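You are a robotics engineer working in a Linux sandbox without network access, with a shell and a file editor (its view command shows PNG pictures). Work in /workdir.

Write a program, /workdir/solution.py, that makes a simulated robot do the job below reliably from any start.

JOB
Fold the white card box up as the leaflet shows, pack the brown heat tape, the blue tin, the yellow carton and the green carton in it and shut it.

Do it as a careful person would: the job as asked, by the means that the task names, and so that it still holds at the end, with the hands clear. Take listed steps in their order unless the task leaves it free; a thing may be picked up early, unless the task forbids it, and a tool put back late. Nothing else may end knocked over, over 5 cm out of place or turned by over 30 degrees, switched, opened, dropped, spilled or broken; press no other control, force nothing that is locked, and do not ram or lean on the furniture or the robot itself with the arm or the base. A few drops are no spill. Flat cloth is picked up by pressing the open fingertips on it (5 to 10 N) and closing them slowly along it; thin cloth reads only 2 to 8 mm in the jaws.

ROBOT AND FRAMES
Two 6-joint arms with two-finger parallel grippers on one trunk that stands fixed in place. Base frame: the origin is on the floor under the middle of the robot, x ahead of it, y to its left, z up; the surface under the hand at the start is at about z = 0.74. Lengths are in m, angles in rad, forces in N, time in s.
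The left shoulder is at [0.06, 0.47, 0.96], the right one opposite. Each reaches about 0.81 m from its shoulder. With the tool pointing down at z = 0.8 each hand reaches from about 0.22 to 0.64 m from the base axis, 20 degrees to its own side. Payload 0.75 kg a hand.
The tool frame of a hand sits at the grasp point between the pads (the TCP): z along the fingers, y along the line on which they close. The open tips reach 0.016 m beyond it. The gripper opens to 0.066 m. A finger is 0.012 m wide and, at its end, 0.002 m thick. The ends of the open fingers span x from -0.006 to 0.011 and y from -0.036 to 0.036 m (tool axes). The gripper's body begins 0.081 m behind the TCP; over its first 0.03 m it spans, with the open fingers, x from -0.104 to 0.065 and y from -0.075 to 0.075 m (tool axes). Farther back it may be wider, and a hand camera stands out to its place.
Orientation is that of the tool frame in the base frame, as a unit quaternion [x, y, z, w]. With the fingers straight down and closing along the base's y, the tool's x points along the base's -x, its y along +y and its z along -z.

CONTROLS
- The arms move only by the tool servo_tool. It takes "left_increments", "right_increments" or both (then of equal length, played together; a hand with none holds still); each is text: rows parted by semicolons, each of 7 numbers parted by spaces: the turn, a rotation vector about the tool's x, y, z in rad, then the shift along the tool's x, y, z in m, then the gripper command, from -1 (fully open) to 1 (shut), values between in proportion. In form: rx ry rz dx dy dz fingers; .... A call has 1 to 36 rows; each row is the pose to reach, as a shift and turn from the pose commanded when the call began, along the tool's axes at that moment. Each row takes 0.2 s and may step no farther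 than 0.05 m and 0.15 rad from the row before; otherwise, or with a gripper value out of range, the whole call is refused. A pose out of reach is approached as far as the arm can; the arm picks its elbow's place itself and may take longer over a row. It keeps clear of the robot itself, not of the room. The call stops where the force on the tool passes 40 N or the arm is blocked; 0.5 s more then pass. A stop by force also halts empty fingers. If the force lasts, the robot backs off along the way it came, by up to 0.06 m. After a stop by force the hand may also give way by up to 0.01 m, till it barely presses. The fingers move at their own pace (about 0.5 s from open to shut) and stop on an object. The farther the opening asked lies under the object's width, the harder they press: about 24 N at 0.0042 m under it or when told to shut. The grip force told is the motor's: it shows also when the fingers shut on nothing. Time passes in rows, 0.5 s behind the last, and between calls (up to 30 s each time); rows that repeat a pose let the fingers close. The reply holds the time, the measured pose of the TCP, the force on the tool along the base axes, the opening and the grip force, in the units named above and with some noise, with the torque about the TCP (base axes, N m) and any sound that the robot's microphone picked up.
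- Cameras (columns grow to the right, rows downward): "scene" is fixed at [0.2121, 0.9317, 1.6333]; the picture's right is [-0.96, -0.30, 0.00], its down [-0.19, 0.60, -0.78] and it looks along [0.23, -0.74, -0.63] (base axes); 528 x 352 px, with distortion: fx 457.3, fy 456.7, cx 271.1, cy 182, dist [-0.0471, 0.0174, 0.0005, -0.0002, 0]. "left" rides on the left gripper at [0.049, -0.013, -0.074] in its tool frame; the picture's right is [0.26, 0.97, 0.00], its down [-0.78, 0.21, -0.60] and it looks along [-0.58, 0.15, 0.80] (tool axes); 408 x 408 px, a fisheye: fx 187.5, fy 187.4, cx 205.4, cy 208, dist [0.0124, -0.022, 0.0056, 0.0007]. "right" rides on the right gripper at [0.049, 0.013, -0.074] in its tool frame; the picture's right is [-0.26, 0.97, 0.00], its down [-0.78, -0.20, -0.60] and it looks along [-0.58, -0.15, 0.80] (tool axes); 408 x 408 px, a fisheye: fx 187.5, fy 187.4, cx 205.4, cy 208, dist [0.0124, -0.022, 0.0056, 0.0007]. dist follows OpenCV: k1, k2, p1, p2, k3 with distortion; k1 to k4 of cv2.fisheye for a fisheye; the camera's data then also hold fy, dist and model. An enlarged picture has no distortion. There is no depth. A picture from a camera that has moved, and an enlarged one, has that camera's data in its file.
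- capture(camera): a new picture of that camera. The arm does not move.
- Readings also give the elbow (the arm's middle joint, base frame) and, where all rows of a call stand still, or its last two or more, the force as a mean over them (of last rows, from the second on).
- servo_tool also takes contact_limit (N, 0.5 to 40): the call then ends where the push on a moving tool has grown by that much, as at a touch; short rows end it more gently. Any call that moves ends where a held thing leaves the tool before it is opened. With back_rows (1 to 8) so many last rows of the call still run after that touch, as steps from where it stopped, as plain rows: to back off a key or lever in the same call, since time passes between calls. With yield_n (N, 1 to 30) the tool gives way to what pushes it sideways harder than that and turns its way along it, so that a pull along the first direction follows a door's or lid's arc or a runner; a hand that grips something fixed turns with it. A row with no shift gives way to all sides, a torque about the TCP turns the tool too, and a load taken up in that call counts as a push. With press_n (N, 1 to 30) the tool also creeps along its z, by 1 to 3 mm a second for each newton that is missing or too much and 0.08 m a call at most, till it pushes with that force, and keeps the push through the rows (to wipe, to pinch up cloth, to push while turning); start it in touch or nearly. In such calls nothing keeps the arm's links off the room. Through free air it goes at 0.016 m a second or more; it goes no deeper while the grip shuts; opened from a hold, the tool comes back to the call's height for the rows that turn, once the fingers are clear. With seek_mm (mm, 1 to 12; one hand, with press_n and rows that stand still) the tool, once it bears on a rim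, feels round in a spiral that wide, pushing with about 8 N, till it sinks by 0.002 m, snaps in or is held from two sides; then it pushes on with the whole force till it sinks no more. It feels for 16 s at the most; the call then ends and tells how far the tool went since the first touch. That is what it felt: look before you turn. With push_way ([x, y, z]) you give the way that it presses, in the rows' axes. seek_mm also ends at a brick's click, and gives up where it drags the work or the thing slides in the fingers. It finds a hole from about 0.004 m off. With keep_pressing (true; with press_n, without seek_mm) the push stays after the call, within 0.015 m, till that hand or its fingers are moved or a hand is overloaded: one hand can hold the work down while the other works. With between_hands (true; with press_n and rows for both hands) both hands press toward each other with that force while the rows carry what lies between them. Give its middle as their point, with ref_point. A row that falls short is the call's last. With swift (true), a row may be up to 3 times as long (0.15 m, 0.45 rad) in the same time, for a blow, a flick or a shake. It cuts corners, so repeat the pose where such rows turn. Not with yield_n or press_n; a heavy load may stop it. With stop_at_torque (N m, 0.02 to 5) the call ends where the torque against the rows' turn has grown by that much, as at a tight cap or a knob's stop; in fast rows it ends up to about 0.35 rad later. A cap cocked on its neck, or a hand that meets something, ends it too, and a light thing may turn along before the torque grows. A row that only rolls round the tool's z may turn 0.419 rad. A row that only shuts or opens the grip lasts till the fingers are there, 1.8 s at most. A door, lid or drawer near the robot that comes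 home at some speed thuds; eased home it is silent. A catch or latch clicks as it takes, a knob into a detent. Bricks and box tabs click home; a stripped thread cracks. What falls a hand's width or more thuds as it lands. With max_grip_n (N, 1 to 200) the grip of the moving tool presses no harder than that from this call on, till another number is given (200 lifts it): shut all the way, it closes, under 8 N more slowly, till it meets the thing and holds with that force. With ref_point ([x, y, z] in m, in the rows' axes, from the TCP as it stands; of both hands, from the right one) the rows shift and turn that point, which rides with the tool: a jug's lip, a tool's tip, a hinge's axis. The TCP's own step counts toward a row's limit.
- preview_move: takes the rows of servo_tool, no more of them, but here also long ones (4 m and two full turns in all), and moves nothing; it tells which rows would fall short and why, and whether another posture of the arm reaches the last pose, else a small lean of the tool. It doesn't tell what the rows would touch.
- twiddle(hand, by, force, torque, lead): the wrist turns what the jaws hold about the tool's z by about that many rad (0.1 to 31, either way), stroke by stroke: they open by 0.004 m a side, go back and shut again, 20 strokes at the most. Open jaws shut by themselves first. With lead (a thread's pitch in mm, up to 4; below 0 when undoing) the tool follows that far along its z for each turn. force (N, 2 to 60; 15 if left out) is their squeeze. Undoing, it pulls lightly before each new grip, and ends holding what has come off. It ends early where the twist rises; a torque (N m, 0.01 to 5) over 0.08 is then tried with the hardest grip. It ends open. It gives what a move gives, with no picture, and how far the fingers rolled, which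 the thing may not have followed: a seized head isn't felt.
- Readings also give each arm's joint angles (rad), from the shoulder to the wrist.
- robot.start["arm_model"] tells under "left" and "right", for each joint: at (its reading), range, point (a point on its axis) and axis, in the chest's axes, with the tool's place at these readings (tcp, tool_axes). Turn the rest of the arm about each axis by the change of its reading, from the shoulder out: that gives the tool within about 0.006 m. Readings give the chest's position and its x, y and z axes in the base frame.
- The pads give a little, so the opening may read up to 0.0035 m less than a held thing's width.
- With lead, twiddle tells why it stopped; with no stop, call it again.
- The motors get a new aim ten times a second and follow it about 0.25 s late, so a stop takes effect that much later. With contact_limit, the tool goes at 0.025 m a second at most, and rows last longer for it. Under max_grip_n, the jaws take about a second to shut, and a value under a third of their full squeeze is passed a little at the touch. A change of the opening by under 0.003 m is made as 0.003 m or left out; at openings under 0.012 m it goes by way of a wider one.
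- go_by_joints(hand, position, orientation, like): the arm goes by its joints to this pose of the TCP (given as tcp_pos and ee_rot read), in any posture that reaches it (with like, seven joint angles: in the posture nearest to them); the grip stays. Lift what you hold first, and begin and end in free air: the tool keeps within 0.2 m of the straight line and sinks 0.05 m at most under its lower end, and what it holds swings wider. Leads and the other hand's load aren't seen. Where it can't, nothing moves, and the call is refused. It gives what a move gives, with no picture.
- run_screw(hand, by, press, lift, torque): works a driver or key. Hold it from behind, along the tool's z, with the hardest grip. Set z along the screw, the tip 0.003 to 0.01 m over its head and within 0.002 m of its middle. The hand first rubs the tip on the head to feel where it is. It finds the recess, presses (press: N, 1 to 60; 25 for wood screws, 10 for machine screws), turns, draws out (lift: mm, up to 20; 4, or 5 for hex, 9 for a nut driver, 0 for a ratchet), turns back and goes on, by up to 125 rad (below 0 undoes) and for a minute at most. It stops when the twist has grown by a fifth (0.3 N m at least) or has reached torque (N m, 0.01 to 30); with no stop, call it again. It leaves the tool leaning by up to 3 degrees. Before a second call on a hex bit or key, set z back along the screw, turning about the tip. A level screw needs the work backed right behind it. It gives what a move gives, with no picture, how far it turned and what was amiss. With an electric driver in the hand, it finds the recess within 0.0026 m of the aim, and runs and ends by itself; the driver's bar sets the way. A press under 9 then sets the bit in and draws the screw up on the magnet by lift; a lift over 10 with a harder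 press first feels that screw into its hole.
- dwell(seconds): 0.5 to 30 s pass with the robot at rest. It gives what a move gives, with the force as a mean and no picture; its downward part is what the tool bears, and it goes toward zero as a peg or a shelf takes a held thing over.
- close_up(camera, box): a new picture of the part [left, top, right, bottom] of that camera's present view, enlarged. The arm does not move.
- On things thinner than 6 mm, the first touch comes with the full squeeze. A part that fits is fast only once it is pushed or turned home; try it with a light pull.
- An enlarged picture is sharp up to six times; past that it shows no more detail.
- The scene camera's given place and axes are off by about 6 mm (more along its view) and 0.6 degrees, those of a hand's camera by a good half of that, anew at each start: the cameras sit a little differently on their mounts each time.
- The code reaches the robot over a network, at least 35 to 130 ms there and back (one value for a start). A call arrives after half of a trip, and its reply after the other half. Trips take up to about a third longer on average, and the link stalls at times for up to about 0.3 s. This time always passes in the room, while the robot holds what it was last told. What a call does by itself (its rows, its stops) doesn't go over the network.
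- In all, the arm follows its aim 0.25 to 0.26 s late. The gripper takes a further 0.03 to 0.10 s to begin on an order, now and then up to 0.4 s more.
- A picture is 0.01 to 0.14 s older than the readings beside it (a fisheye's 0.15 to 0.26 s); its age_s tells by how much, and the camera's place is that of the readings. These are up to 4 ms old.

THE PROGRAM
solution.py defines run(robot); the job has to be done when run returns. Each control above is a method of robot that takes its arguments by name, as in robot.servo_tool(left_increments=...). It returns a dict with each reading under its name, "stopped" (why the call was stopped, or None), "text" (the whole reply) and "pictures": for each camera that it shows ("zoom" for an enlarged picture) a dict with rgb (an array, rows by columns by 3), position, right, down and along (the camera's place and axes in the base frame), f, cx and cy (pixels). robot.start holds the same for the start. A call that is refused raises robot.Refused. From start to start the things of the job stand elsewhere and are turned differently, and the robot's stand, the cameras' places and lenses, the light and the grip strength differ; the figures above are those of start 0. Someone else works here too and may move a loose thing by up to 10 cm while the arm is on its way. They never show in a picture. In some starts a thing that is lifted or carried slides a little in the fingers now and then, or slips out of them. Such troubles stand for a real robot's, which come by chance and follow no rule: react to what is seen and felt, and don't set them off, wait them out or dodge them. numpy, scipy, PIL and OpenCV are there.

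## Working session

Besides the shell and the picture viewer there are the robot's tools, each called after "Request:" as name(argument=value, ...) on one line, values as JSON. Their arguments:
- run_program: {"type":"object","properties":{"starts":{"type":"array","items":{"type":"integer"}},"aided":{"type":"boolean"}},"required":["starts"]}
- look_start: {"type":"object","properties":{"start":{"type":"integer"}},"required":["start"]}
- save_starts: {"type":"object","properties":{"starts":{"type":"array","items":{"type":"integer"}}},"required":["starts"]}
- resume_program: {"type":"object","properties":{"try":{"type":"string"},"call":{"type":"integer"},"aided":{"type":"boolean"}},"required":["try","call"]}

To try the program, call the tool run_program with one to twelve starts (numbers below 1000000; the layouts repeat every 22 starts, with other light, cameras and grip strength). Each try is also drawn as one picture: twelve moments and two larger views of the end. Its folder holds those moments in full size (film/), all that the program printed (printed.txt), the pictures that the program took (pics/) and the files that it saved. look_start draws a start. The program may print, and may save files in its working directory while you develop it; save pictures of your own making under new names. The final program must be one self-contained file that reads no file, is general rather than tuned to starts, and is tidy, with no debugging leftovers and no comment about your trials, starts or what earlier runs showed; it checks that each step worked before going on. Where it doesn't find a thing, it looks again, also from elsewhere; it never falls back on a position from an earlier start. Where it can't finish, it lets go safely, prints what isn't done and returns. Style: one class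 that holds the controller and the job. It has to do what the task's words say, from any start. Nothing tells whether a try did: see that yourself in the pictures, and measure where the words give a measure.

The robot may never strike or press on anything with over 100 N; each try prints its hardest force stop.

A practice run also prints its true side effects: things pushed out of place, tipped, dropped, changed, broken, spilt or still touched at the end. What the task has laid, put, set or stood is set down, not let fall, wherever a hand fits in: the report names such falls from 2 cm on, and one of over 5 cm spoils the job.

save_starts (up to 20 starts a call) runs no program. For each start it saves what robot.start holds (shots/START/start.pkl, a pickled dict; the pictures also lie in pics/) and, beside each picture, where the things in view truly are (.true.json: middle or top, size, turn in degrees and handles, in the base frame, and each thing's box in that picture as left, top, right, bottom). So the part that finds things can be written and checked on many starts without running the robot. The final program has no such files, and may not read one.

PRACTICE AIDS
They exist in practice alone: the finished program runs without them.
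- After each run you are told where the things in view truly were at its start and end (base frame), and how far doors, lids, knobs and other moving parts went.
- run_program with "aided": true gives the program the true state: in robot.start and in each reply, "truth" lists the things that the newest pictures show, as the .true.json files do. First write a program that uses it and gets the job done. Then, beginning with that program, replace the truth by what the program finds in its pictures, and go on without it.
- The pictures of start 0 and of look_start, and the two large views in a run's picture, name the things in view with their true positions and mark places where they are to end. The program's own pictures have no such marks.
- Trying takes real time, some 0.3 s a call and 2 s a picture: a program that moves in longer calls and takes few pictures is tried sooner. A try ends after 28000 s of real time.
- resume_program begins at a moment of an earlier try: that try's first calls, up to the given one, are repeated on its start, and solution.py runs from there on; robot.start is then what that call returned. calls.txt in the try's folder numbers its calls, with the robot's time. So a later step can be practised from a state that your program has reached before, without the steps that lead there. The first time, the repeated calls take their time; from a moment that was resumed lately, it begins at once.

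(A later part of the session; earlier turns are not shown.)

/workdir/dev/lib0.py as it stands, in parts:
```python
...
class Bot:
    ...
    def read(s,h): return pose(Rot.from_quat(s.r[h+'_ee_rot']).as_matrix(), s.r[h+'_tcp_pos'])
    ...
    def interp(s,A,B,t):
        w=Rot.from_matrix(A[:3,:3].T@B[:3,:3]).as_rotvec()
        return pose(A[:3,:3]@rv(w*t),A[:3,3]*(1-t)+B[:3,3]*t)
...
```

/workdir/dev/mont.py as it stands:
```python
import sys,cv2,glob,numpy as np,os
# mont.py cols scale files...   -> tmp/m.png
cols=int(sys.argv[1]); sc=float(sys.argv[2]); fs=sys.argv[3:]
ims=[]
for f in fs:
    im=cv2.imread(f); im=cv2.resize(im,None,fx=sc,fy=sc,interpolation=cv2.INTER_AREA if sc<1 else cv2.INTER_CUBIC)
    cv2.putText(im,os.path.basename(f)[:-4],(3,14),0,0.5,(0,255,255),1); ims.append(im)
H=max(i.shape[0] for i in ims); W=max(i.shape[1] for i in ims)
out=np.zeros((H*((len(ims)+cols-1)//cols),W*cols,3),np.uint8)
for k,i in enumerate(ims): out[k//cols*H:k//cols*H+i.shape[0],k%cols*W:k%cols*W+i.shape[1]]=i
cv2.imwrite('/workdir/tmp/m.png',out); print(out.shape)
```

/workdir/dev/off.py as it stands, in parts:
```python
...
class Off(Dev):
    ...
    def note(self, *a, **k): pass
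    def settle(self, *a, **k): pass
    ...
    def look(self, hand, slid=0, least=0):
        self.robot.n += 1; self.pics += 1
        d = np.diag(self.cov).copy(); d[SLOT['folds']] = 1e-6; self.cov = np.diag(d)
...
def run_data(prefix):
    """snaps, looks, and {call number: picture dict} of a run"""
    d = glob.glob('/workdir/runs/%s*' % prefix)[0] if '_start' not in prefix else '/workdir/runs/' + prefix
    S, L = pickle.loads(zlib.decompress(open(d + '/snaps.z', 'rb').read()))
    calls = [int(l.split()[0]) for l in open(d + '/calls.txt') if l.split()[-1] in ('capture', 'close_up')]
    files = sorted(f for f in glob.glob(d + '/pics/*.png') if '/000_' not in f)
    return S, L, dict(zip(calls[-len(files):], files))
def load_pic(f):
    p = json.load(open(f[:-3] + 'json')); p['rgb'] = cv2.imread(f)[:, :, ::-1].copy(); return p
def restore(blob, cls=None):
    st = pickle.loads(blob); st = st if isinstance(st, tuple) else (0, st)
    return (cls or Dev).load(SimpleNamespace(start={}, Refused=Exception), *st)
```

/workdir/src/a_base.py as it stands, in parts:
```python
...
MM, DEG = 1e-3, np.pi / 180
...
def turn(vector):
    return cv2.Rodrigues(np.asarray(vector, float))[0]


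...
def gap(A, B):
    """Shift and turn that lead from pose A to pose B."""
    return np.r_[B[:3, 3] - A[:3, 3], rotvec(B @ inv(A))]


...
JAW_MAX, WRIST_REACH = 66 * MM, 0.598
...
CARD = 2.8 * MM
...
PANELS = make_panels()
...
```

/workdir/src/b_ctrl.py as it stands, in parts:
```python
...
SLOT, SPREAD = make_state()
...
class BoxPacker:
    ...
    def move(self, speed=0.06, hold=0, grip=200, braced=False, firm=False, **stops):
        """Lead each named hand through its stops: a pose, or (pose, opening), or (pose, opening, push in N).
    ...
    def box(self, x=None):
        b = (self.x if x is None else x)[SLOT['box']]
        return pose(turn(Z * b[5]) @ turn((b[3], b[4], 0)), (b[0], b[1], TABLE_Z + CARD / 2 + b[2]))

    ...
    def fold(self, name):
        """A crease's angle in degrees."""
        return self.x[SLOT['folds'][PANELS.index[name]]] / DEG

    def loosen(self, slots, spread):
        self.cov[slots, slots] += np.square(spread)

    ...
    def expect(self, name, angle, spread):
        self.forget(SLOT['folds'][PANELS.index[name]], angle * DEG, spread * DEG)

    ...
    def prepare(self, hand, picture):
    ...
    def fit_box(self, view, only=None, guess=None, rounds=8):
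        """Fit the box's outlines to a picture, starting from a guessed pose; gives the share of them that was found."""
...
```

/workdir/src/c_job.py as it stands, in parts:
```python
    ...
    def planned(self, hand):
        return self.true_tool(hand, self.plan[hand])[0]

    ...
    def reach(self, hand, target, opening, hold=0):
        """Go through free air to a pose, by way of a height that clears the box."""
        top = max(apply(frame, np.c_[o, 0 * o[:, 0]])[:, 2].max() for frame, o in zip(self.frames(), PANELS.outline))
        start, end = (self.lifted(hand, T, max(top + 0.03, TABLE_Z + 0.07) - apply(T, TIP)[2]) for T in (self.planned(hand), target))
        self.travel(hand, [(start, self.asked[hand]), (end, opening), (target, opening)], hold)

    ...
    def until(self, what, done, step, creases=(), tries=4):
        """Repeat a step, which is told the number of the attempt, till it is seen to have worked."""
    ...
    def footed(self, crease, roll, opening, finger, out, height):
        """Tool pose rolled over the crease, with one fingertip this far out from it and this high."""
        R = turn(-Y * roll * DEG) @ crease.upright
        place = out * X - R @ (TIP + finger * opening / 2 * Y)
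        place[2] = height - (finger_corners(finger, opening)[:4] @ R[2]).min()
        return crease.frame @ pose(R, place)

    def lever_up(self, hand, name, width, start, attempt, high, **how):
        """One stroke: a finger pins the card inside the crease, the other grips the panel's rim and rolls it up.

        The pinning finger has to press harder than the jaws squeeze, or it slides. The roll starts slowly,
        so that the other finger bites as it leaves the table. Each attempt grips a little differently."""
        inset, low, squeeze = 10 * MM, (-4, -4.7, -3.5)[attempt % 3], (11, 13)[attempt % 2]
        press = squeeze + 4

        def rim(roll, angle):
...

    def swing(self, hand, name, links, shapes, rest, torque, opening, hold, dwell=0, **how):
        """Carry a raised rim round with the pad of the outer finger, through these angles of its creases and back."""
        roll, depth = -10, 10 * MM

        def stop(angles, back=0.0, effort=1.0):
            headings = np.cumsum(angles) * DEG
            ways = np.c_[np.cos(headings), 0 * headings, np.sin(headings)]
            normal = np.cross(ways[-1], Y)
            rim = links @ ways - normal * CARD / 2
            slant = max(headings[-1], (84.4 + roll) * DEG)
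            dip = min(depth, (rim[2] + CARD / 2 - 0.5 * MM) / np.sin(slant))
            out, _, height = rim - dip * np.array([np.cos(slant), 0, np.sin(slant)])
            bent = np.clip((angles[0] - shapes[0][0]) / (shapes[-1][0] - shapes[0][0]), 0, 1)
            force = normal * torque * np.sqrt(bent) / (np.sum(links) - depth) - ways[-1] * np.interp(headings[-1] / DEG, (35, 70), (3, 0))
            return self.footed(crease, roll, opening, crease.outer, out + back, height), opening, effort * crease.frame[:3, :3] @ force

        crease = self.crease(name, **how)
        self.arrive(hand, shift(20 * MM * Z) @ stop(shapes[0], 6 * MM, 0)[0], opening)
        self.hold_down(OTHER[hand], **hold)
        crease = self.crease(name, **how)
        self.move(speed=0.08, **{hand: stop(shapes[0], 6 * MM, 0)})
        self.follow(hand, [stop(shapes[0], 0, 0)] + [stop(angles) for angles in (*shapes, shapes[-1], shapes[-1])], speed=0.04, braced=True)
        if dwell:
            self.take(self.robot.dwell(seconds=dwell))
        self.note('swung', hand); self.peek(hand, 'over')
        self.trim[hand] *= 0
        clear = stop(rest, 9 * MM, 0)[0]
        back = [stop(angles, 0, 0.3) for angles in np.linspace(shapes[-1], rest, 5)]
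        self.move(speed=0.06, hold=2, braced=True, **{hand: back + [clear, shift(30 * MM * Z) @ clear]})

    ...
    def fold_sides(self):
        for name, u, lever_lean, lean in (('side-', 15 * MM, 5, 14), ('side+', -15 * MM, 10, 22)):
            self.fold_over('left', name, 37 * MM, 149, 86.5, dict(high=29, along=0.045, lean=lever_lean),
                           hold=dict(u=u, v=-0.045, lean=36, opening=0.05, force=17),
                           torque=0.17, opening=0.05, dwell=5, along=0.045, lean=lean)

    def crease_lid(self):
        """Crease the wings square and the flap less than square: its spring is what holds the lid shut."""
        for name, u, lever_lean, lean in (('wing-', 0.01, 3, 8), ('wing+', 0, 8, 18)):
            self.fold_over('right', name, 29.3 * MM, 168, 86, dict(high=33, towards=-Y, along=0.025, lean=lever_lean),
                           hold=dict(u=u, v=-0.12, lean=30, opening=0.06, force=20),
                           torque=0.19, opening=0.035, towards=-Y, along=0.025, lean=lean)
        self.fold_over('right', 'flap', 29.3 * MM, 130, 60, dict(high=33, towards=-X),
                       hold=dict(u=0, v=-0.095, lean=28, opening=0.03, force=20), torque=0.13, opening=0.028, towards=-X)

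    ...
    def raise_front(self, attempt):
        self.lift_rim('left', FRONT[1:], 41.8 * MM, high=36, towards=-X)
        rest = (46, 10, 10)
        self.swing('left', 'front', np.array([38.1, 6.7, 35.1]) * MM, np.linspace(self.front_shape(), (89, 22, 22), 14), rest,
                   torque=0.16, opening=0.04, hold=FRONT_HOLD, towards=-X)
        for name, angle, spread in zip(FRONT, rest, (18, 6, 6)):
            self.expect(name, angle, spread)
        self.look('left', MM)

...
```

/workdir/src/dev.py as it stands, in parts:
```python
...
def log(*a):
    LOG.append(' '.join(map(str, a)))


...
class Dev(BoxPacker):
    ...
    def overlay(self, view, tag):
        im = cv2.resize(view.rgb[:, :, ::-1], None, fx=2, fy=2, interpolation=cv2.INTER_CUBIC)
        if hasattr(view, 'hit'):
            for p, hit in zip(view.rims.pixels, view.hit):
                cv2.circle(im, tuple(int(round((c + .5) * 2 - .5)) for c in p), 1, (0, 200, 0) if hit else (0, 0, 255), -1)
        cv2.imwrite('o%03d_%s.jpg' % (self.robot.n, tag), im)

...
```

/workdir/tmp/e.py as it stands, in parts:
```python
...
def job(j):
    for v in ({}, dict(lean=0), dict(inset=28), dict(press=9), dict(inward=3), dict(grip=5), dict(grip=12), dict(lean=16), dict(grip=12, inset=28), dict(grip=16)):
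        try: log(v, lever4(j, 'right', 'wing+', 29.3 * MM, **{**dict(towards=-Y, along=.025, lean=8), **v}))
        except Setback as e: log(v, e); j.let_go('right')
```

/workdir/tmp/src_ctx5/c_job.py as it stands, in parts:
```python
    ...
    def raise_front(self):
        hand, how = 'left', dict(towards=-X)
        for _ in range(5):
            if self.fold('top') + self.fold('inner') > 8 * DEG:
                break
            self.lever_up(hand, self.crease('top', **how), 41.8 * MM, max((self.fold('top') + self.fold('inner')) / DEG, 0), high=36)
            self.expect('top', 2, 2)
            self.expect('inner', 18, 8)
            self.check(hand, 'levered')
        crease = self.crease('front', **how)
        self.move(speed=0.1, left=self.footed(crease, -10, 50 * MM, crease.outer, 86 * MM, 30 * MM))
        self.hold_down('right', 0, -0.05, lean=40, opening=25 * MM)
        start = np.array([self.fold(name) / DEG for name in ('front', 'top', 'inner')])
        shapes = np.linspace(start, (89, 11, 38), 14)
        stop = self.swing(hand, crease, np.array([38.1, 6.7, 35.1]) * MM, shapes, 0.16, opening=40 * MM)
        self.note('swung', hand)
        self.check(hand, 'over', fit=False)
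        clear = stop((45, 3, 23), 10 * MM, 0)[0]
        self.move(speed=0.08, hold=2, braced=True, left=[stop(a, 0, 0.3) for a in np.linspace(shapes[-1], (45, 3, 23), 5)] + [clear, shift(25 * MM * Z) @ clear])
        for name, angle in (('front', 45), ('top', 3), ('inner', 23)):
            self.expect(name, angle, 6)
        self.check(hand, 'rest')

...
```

```bash
cd /workdir
python3 - <<'E'
s=open('src/c_job.py').read()
a=s.index("    def lever_up("); b=s.index("    def swing(")
s=s[:a]+'''    def lever_up(self, hand, name, width, start, top, **how):
        """One stroke: a finger pins the card inside the crease, the other grips the panel's rim and rolls it up.

        The pinning finger slides if the jaws squeeze harder than it presses, so the squeeze grows only once it bears
        the whole press. The rim is let down gently: if it snaps back, it keeps nothing of the stroke."""
        inset = 58 * MM - width

        def span(angle):
            across, _, up = turn(-Y * angle * DEG) @ (width, 0, -CARD / 2) + (inset, 0, -CARD / 2 - width * np.sin(start * DEG))
            return np.arctan2(up, across) / DEG + np.interp(angle - start, (0, 8, 30), (0, 0.7, 1.5)), np.hypot(across, up)

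        def pinned(roll, opening, height=CARD / 2):
            return self.footed(crease, roll, opening, crease.inner, -inset - MM, height)

        def stroke(angle, inward=0.0):
            roll, opening = span(angle)
            return pinned(roll, opening - MM), opening - 10 * MM, crease.frame[:3, :3] @ (-inward, 0, -15)

        def beside(off, height):
            return self.footed(crease, low - 2, wide, crease.outer, wide - inset + off, height), wide

        crease, (low, wide), rest = self.crease(name, **how), span(start), max(top - 12, start + 4)
        if np.linalg.norm(gap(self.planned(hand), beside(6 * MM, 25 * MM)[0])[:3]) > 30 * MM:
            self.reach(hand, *beside(6 * MM, 25 * MM), hold=2)
            self.look(hand)
            crease = self.crease(name, **how)
        self.move(speed=0.06, hold=1, **{hand: [beside(6 * MM, height * MM) for height in (22, 9, 6)]})
        self.settle(hand, within=MM)
        self.move(speed=0.02, hold=1, firm=True, **{hand: [beside(5 * MM, -CARD / 2), beside(-MM, -CARD / 2)]
                                                    + [(pinned(low, wide), wide, -force * Z) for force in (0, 7, 15)]})
        self.move(speed=0.07, hold=3, firm=True, grip=10, **{hand: stroke(start)})
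        self.note('squeezed ' + name, hand, wide)
        self.move(speed=0.07, firm=True, grip=10, **{hand: [stroke(a) for a in np.linspace(start, start + 5, 6)[1:]]})
        self.move(speed=0.07, hold=10, firm=True, grip=15, **{hand: [stroke(a, 2) for a in np.linspace(start + 5, top, 9)[1:]]})
        self.note('top %.0f>%.0f' % (start, top), hand, span(top)[1])
        roll, openings = span(rest)[0], np.linspace(self.opening[hand], JAW_MAX, 6)
        self.move(speed=0.1, hold=2, grip=15, **{hand: [stroke(a) for a in np.linspace(top, rest, 5)[1:]]
                                                 + [(pinned(roll, w), w, -force * Z) for w, force in zip(openings, (9, 5, 2, 0, 0, 0))]
                                                 + [pinned(roll, JAW_MAX, 5 * MM), pinned(0, JAW_MAX, 35 * MM)]})

    def lift_rim(self, hand, names, width, **how):
        """Lever a flat panel (the last of these creases) till its rim stays far enough off the table to be caught.

        The finger gets little hold on a rim that lies flat, so the strokes grow as the rim rises."""
        def slope():
            return max(sum(self.fold(name) for name in names), 0)

        def stroke(attempt):
            start = slope()
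            self.lever_up(hand, names[0], width, start, start + min(16 + 2 * start, 26) * (1, 1, 0.8)[attempt % 3], **how)
            for name in names:
                self.expect(name, (start + 5) / len(names), 5)
            self.look(hand, least=0.62)

        self.until(f'lifting the {names[-1]} panel', lambda: slope() > 8, stroke, names, tries=12)

'''+s[b:]
s=s.replace("dict(high=29, along=0.045, lean=lever_lean)","dict(along=0.045, lean=lever_lean)").replace("dict(high=33, towards=-Y,","dict(towards=-Y,").replace("dict(high=33, towards=-X)","dict(towards=-X)").replace("41.8 * MM, high=36, towards","41.8 * MM, towards")
open('src/c_job.py','w').write(s)
E
grep -n "high=" src/c_job.py; sed -n '/raise_back\|lifted/,$p' runs/074_start24/log.txt | cut -c1-165 | head -70
```

```text
   #498 lifted r w 2.7/5N miss [-0.8  1.6  0.2] F [ -7 -18   0]
  #499 lifted | lid 8 | wing- 92 (T+6 +1)
#502 raise_back r 381 67 -5.1 fit 0.79/153 (T+6 +1 +0) | front 85/T89 | top 78/T90 | inner 100/T89 | back ~32 | lid ~-0
CHECKPOINT folding the back wall and the lid call 502 t 1042.8
  #506 find_items brown 568 189 fill 0.68 (T+6 +2 +0 tilt 0) box [175.2 137.9]
  #506 find_items blue 564 84 fill 0.78 (T+5 +2 +0 tilt 0) box [180.0  33.3]
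  #506 find_items yellow 551 -16 fill 0.86 (T+6 +2 +0 +1 tilt 0) box [176.4 -67.8]
  #506 find_items green 556 -102 fill 0.84 (T+6 +2 +0 +1 tilt 0) box [ 188.5 -152.7]
  plan brown heat tape left heading 91>85 lean 12>12 cost 1
  #508 approach brown 567 191 fill 0.83 (T+7 +0 +0 tilt 0) box [174.0 139.8]
   #512 at l w 61.1/0N miss [ 0.3 -1.1  0.8] F [-5  2  3]
   #513 gripped l w 45.1(47.0)/16N miss [-1.3 -1.3 -1.5] F [-12   5   3]
#515 carry l 379 65 -4.8 fit 0.64/127 (T+7 +5 -0) | front 80/T89 | top 78/T90 | inner 101/T89 | back ear- 91/T88
  #515 carry brown 353 100 fill 0.62 (T+6 -1 +1 tilt 1) box [-29.0  33.1]
   #519 down l w 45.1/16N miss [ 0.0  2.1 -0.1] F [ 0 -1  5]
  #522 leave brown 351 96 fill 0.82 (T+6 -0 +0 tilt 0) box [-30.5  29.4]
  plan blue tin left heading 123>85 lean 18>18 cost 12
  #524 approach blue 562 87 fill 0.80 (T+7 -1 +0 tilt 0) box [179.7  37.3]
   #529 at l w 59.2/0N miss [-0.1 -0.9 -0.1] F [-15  10   3]
   #530 gripped l w 44.0(45.0)/16N miss [-0.2 -1.0 -0.1] F [-8  6  3]
#532 carry l 380 62 -4.8 fit 0.60/127 (T+6 +8 -0) | front 80/T89 | top 79/T90 | inner 101/T89 | back ear- 91/T88
  #532 carry blue 413 90 fill 0.76 (T+5 -0 +1 tilt 0) box [31.1 31.5]
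   #536 down l w 44.0/16N miss [ 1.4  0.2 -0.0] F [-1  0  5]
  #539 leave blue 414 88 fill 0.81 (T+5 -1 +0 tilt 0) box [32.0 29.1]
  plan yellow carton right heading 210>-95 lean 30>24 cost 37
  #543 approach yellow 550 -15 fill 0.82 (T+7 +1 +0 -0 tilt 0) box [176.0 -62.3]
   #548 at r w 47.7/0N miss [-1.6 -1.8 -3.6] F [-1 -1  2]
   #549 gripped r w 33.3(34.0)/16N miss [-1.3 -2.8 -4.2] F [-3 -5  3]
#551 carry r 379 69 -4.5 fit 0.51/139 (T+7 +1 -0) | front ~80 | top 79/T90 | inner 102/T89 | back ear- 92/T88
  #551 carry yellow 342 27 fill 0.56 (T+8 +9 -1 -2 tilt 7) box [-33.6 -44.8]
   #555 down r w 33.1/16N miss [-0.9  2.7  3.0] F [-4 -8  7]
  #558 leave yellow 348 57 fill 0.82 (T+5 -6 +9 +1 tilt 18) box [-29.9 -13.9]
  plan yellow carton left heading 84>85 lean 12>12 cost 0
  #562 approach yellow 348 50 fill 0.79 (T+5 +1 +9 +2 tilt 18) box [-29.3 -21.2]
   #565 at l w 48.0/0N miss [ 0.4  0.5 -0.2] F [1 0 3]
   #566 gripped l w 33.3(34.0)/16N miss [-0.5  0.1 -1.8] F [ 1 -1  1]
#568 carry l 379 71 -4.9 fit 0.85/85 (T+7 -1 -0) | front 80/T89 | top 77/T90 | inner 100/T89 | back ear- 92/T88
  #568 carry yellow 341 51 fill 0.36 (T+11 -9 +4 +55 tilt 18) box [-36.4 -22.6]
   #570 down l w 33.1/16N miss [1.7 0.6 2.4] F [-2  2  8]
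  #573 leave yellow 347 48 fill 0.46 (T+6 -2 +0 +2 tilt 0) box [-30.4 -25.1]
  #575 leave yellow 348 46 fill 0.84 (T+5 -0 +0 +0 tilt 0) box [-29.3 -26.8]
ion.py", line 1977, in job
    j.go()
    ~~~~^^
  File "solution.py", line 1963, in go
    step(); self.stage = k + 1; self.save(what)
    ~~~~^^
  File "solution.py", line 1799, in pack
    self.bring(f'packing the {item.name}', item, self.packed, self.pack_item)
    ~~~~~~~~~~^^^^^^^^^^^^^^^^^^^^^^^^^^^^^^^^^^^^^^^^^^^^^^^^^^^^^^^^^^^^^^^
  File "solution.py", line 1755, in bring
    self.until(what, lambda: done(item), step, tries=8)
    ~~~~~~~~~~^^^^^^^^^^^^^^^^^^^^^^^^^^^^^^^^^^^^^^^^^
  File "solution.py", line 1031, in until
    step(attempt)
    ~~~~^^^^^^^^^
  File "solution.py", line 1748, in step
    move(item)
    ~~~~^^^^^^
  File "solution.py", line 1789, in pack_item
    goal = self.slot(item)
  File "solution.py", line 1777, in slot
    raise Trouble(f'there is no room in the box for the {item.name}')
<run_path>.Trouble: there is no room in the box for the green carton

CHECKPOINT end call 575 t 1179.2
```

```bash
cd /workdir; sed -n '/raise_back/,$p' runs/074_start26/log.txt | cut -c1-165 | head -44
```

```text
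#401 raise_back r 383 67 -5.0 fit 0.74/179 (T-0 +3 +0) | back ~34 | lid ~-2
CHECKPOINT folding the back wall and the lid call 401 t 773.5
  #405 find_items brown 592 273 fill 0.59 (T-1 +4 +0 tilt 0) box [189.5 223.3]
  #405 find_items blue 524 -140 fill 0.74 (T+1 +3 +0 tilt 0) box [ 158.4 -194.5]
  #405 find_items yellow 547 54 fill 0.89 (T+1 +4 +0 +1 tilt 0) box [164.2   1.6]
  #405 find_items green 538 -30 fill 0.85 (T+2 +3 +0 +2 tilt 0) box [162.7 -83.3]
  plan brown heat tape left heading 100>85 lean 12>12 cost 2
  #407 approach brown 592 273 fill 0.85 (T-1 +4 +0 tilt 0) box [189.5 223.3]
   #412 at l w 61.2/0N miss [-4.4  0.6 -3.7] F [-14   3   4]
   #413 gripped l w 45.6(47.0)/16N miss [-3.5  1.5 -4.1] F [-7  2  4]
#415 carry l 383 67 -5.0 fit 0.11/115 (T-30 -64 +8) FAILED
#420 find_box l 383 67 -5.0 fit 0.23/57 (T-30 -64 +8) | lid -0 FAILED
#424 find_box r 383 67 -5.0 fit 0.44/241 (T-30 -64 +8) | back 32 | wing+ 94 FAILED
#428 find_box l 353 -4 2.5 fit 0.72/105 (T+0 +7 +1) | back ~34
  #432 find_items brown 539 395 fill 0.12 (T-195 -283 +0 tilt 0) box [203.0 390.6]
  #432 find_items blue 524 -140 fill 0.72 (T+1 +3 +0 tilt 0) box [ 165.2 -143.4]
  #432 find_items yellow 548 54 fill 0.89 (T+0 +4 +0 +1 tilt 0) box [197.1  49.8]
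  #432 find_items green 538 -30 fill 0.85 (T+2 +3 +0 +2 tilt 0) box [184.3 -34.1]
  #436 find_items brown 528 294 fill 0.14 (T-184 -182 +0 tilt 0) box [187.5 289.8]
  #436 find_items blue 523 -138 fill 0.78 (T+2 +1 +0 tilt 0) box [ 164.7 -141.4]
  #436 find_items yellow 548 57 fill 0.90 (T+0 +1 +0 -1 tilt 0) box [197.6  52.0]
  #436 find_items green 539 -29 fill 0.90 (T+1 +2 +0 +0 tilt 0) box [185.0 -32.8]
  #440 find_items brown 344 110 fill 0.93 (T+0 +2 +0 tilt 0) box [ -3.9 114.1]
  #440 find_items blue 522 -141 fill 0.71 (T+3 +4 +0 tilt 0) box [ 163.2 -143.9]
  #440 find_items yellow 547 54 fill 0.88 (T+1 +4 +0 +1 tilt 0) box [196.5  49.8]
  #440 find_items green 536 -30 fill 0.04 (T+4 +3 +0 -2 tilt 0) box [181.9 -34.4]
  plan brown heat tape left heading 88>92 lean 12>12 cost 1
  #442 approach brown 344 111 fill 0.88 (T+0 +1 +0 tilt 0) box [ -3.9 114.7]
   #445 at l w 61.2/0N miss [-1.3  0.4 -0.1] F [1 0 3]
   #446 gripped l w 46.7(47.0)/17N miss [-1.7  0.7 -1.3] F [ 4 -2  5]
#448 carry l 353 -3 2.5 fit 0.56/129 (T+0 +6 +1) | top 79/T90 | inner 101/T89 | back 32 | lid ~-2 | back ear- 99/T89 | wing+ ~92
  #448 carry brown 320 25 fill 0.64 (T+0 +0 +1 tilt 0) box [-31.9  29.1]
   #451 down l w 46.7/16N miss [ 0.8  0.3 -0.2] F [ 0 -3  7]
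  #454 leave brown 323 24 fill 0.80 (T-1 +1 +0 tilt 0) box [-29.0  28.0]
  plan blue tin right heading -84>-88 lean 12>12 cost 11
  #458 approach blue 524 -140 fill 0.63 (T+1 +3 +0 tilt 0) box [ 165.4 -144.3]
   #463 at r w 59.5/0N miss [ 1.0 -0.3  0.8] F [0 0 3]
   #464 gripped r w 43.5(45.0)/16N miss [ 1.5 -0.9  0.5] F [-5 -2  4]
#466 carry r 352 0 2.6 fit 0.63/83 (T+1 +3 +0) | top 78/T90 | inner 100/T89 | back ear- ~99
  #466 carry blue 384 27 fill 0.62 (T+1 +4 +1 tilt 0) box [33.5 25.0]
   #470 down r w 43.5/15N miss [ 0.4  0.2 -0.5] F [-6 -7  5]
  #473 leave blue 383 33 fill 0.74 (T-0 +1 +0 tilt 0) box [32.7 30.9]
  plan yellow carton left heading 120>120 lean 18>18 cost 6
  #477 approach yellow 547 56 fill 0.90 (T+1 +2 +0 +1 tilt 0) box [197.2  46.7]
```

```bash
cd /workdir; for d in runs/06[1-9]_* runs/07[0-4]_*; do [ -f $d/log.txt ] && python3 - $d <<'E'
import re,sys
d=sys.argv[1]; out=[]
for l in open(d+'/log.txt'):
    m=re.search(r'\(T([+-]\d+) ([+-]\d+)',l)
    if m and (abs(int(m[1]))>22 or abs(int(m[2]))>22):
        f=re.search(r'fill (\S+)',l)
        if f and 'find_items' in l: continue
        out.append(l.strip()[:75])
if out: print(d[5:], len(out), out[0])
E
done; grep -h "" runs/07[14]_*/printed.txt | cut -c1-90 | sort | uniq -c | sort -rn | head -30
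```

```text
062_start0 1 #102 approach brown 197 -106 fill 0.96 (T+173 +193 +3 tilt 0) box [-178.3 -
062_start13 1 #56 carry brown 312 85 fill 0.06 (T+37 +13 -1 tilt 0) box [-61.7   9.5]
067_start0 17 #43 approach brown 188 -69 fill 0.43 (T+429 +318 +0 tilt 0) box [-129.5 -19
074_start26 3 #415 carry l 383 67 -5.0 fit 0.11/115 (T-30 -64 +8) FAILED
     11 lifting the inner panel: the box is not where it was
      3 lifting the flap panel: the box is not where it was
      3 FAIL stage 4 Trouble('lifting the wing+ panel did not work')
      3 FAIL stage 3 Trouble('rolling the front wall over did not work')
      2 shutting the lid: the box is not where it was
      2 rolling the front wall over: stopped in row 6 (left hand): the force on the tool passed it
      2 FAIL stage 3 Trouble('lifting the inner panel did not work')
      1 shutting the lid: the left hand cannot reach a place
      1 rolling the front wall over: stopped in row 7 (left hand): the force on the tool passed it
      1 rolling the front wall over: stopped in row 5 (left hand): the force on the tool passed it
      1 packing the brown heat tape: the box is not where it was
      1 lifting the wing+ panel: the box is not where it was
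      1 folding the front ear-: stopped in row 5 (left hand): the force on the tool passed its lim
      1 folding the back ear-: the box is not where it was
      1 folding the back ear-: a move fell short
      1 FAIL stage 6 Trouble('the box cannot be found')
      1 FAIL stage 6 Trouble('shutting the lid did not work')
      1 FAIL stage 5 Trouble('there is no room in the box for the green carton')
      1 FAIL stage 4 Trouble('lifting the wing- panel did not work')
```

```bash
cd /workdir; for d in runs/06[6-9]_* runs/07[0-4]_*; do [ -f $d/log.txt ] && python3 - $d <<'E'
import re,sys
d=sys.argv[1]; last={}; out=[]; moved=set()
for l in open(d+'/log.txt'):
    m=re.search(r'#(\d+) (\w+) (brown|blue|yellow|green) (-?\d+) (-?\d+) fill \S+ \(T([+-]\d+) ([+-]\d+)',l)
    if m:
        p=(int(m[4])+int(m[6]), int(m[5])+int(m[7])); n=m[3]
        if n in last and m[2] not in ('leave','carry') and max(abs(p[0]-last[n][0][0]),abs(p[1]-last[n][0][1]))>8: out.append('%s #%s-%s %s %s>%s'%(n,last[n][1],m[1],m[2],last[n][0],p))
        last[n]=p,m[1]
print(d[5:], 'packed' if 'CHECKPOINT packing' in open(d+'/log.txt').read() else '', out) if out or 'CHECKPOINT packing' in open(d+'/log.txt').read() else 0
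E
done
```

```text
066_start7 packed []
067_start1 packed []
071_start0 packed []
071_start13 packed []
074_start23 packed []
074_start26 packed ['brown #407-432 find_items (591, 277)>(344, 112)']
074_start30 packed []
074_start40 packed []
```

```bash
cd /workdir; cat dev/t20.py dev/t30.py; sed -n 1,200p dev/off.py | grep -n "^def \|^class "
```

```text
"""replay looks offline: python3 dev/t20.py run [run...]  (prints fold errors)"""
exec(open('/workdir/dev/off.py').read())
import time
def replay(run, show=None):
    S,L,P=run_data(run); out=[]
    for l in L:
        if l['n'] not in P or show and l['n'] not in show: continue
        j=restore(l['state']); d=j.doubtful()
        if not d.any() and not show: continue
        if l['who']=='roll_front':
            for name, angle, spread in zip(FRONT, (70, 65, 75), (14, 12, 20)): j.expect(name, angle, spread)
            d=j.doubtful()
        prior={n:j.fold(n) for n in PANELS.names}
        def pic(hand): j.view=j.prepare(hand, load_pic(P[l['n']])); return j.view
        j.picture=pic; t=time.time(); f=''
        try: BoxPacker.look(j,l['hand'],l['slid'])
        except Setback: f=' FAILED'
        v=j.view; T=l['truth']; s=''
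        for n,dd in zip(PANELS.names,d):
            if n in T and (dd or abs(j.fold(n)-T[n])>4): s+=' | %s %.0f>%.0f/T%.0f%s'%(n,prior[n],j.fold(n),T[n],' !!' if abs(j.fold(n)-T[n])>4 and n not in('top',) else '')
        out.append('%s #%d %s fit %.2f %.1fs%s%s'%(run,l['n'],l['who'],v.hit@v.rims.weight/(v.rims.weight.sum()+3),time.time()-t,s,f))
        if show: j.robot.n=l['n']; j.overlay(v,'x'); os.rename('o%03d_x.jpg'%l['n'],'tmp/o%s_%03d.jpg'%(run,l['n']))
    return out
if __name__=='__main__':
    from multiprocessing import Pool
    runs=[a for a in sys.argv[1:] if '_start' in a]; show=[int(a) for a in sys.argv[1:] if a.isdigit()]
    with Pool(4) as p:
        for o in p.starmap(replay,[(r,show) for r in runs]): print('\n'.join(o))
"""replay all looks with priors repaired from the truth; prints only errors. t30.py RUN [who..]"""
exec(open('/workdir/dev/off.py').read())
import time
def replay(run, only):
    S,L,P=run_data(run); out=[]; good=[]; known={}; off=None
    for l in L:
        T=l['truth']; prev=dict(known); known.update({n:a for n,a in T.items() if n in PANELS.names})
        if l['n'] not in P or only and l['who'] not in only or l['who'] in('calibrate','get_bearings'): continue
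        j=restore(l['state']); d=j.doubtful(); who=l['who']
        for n,dd in zip(PANELS.names,d):
            if not dd and n in prev and abs(j.fold(n)-prev[n])>5: j.expect(n,prev[n],1.5)
        if who=='stroke' and d[PANELS.index['inner']] and not d[PANELS.index['top']]:
            for n in FRONT[1:]: j.expect(n,5,7)
        if who=='raise_front':
            for n,a,s in zip(FRONT,(46,10,10),(18,6,6)): j.expect(n,a,s)
        if who=='shut_lid':
            for n,a in dict(back=88,lid=93,flap=85).items(): j.expect(n,a,2)
        d=j.doubtful(); prior={n:j.fold(n) for n in PANELS.names}
        def pic(hand): j.view=j.prepare(hand, load_pic(P[l['n']])); return j.view
        j.picture=pic; t=time.time(); f=''
        try: BoxPacker.look(j,l['hand'],l['slid'])
        except Setback: f=' FAILED'
        s=''
        for n in PANELS.names[1:]:
            if n not in T: continue
            e=j.fold(n)-T[n]
            if n in('top','inner'):
                e=j.fold('top')+j.fold('inner')-known.get('top',0)-known.get('inner',0)
            if abs(e)>5: s+=' | %s %.0f>%.0f/T%.0f'%(n,prior[n],j.fold(n),T[n])
        if 'box' in T and not f:
            e=(T['box']['centre'][:2]-j.box()[:2,3])*1000
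            if off is None: off=e
            if np.abs(e-off).max()>3.5: s+=' | box %+.0f %+.0f'%tuple(e-off)
            else: off=.7*off+.3*e
        if s or f or time.time()-t>6: out.append('%s #%d %s fit %.2f %.0fs%s%s'%(run[-2:],l['n'],who,j.share,time.time()-t,s,f))
        else: good.append((round(float(j.share),2),who))
    return out+['%s good %d lowest %s'%(run,len(good),sorted(good)[:3])]
if __name__=='__main__':
    from multiprocessing import Pool
    cv2.setNumThreads(1)
    runs=[os.path.basename(d) for d in sorted(glob.glob('/workdir/runs/%s*'%sys.argv[1]))]
    with Pool(2) as p:
        for o in p.starmap(replay,[(r,sys.argv[2:]) for r in runs],1): print('\n'.join(o))
5:def _box(x, y, z, step=5):
10:def hand_points(opening):
20:class Off(Dev):
106:def offline(start=7, box=(.39, .06, -5)):
113:def scan(fn, boxes, folds={}, quiet=False):
124:def layout(s):
131:def run_data(prefix):
138:def load_pic(f):
140:def restore(blob, cls=None):
```

```bash
cd /workdir; cat > dev/t31.py <<'E'
"""overlay with all folds at truth: t31.py run call..."""
exec(open('/workdir/dev/off.py').read())
run=sys.argv[1]; S,L,P=run_data(run); known={}
for l in L:
    known.update({n:a for n,a in l['truth'].items() if n in PANELS.names})
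    if str(l['n']) not in sys.argv[2:]: continue
    j=restore(l['state'])
    for n,a in known.items(): j.expect(n,a,.5)
    c=l['truth']['box']['centre']
    j.view=v=j.prepare(l['hand'], load_pic(P[l['n']])); j.loosen(SLOT['box'][[0,1,5]], np.array([8*MM,8*MM,2*DEG]))
    sh=j.fit_box(v); seen,found=(np.bincount(v.rims.panel, v.rims.weight*h, len(PANELS.names)) for h in (1,v.hit))
    print(l['n'],l['who'],'%.2f'%sh,(c[:2]-j.box()[:2,3])*1000,' '.join('%s %.0f/%.0f'%(n,f,s) for n,f,s in zip(PANELS.names,found,seen) if s>2))
    j.robot.n=l['n']; j.overlay(v,'x'); os.rename('o%03d_x.jpg'%l['n'],'tmp/o%s_%03d.jpg'%(run,l['n']))
E
python3 dev/t31.py 074_start24 502 515 532 551; python3 dev/mont.py 2 0.8 tmp/o074_start24_5{15,51}.jpg
```

```text
502 raise_back 0.43 [ 3.1 -0.5] base 7/9 top 6/6 inner 3/3 back 4/20 lid 1/8 flap 3/8 side+ 0/5 side- 13/38 front ear- 0/2 back ear+ 14/19 back ear- 9/12 wing+ 1/30 wing- 29/44
515 carry 0.66 [ 6.6 -0.3] front 20/35 inner 13/16 lid 2/2 flap 1/2 side+ 15/15 side- 13/14 back ear+ 0/5 back ear- 2/10 wing+ 11/12 wing- 1/4
532 carry 0.58 [6.6 8.6] front 18/32 inner 1/14 lid 3/3 flap 1/2 side+ 17/18 side- 14/20 back ear+ 4/17 wing+ 18/19
551 carry 0.68 [ 6.4 -0.4] base 0/10 top 8/8 inner 2/4 back 17/20 side+ 16/16 side- 10/11 back ear+ 18/24 back ear- 11/21 wing- 2/4
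(653, 1306, 3)
```

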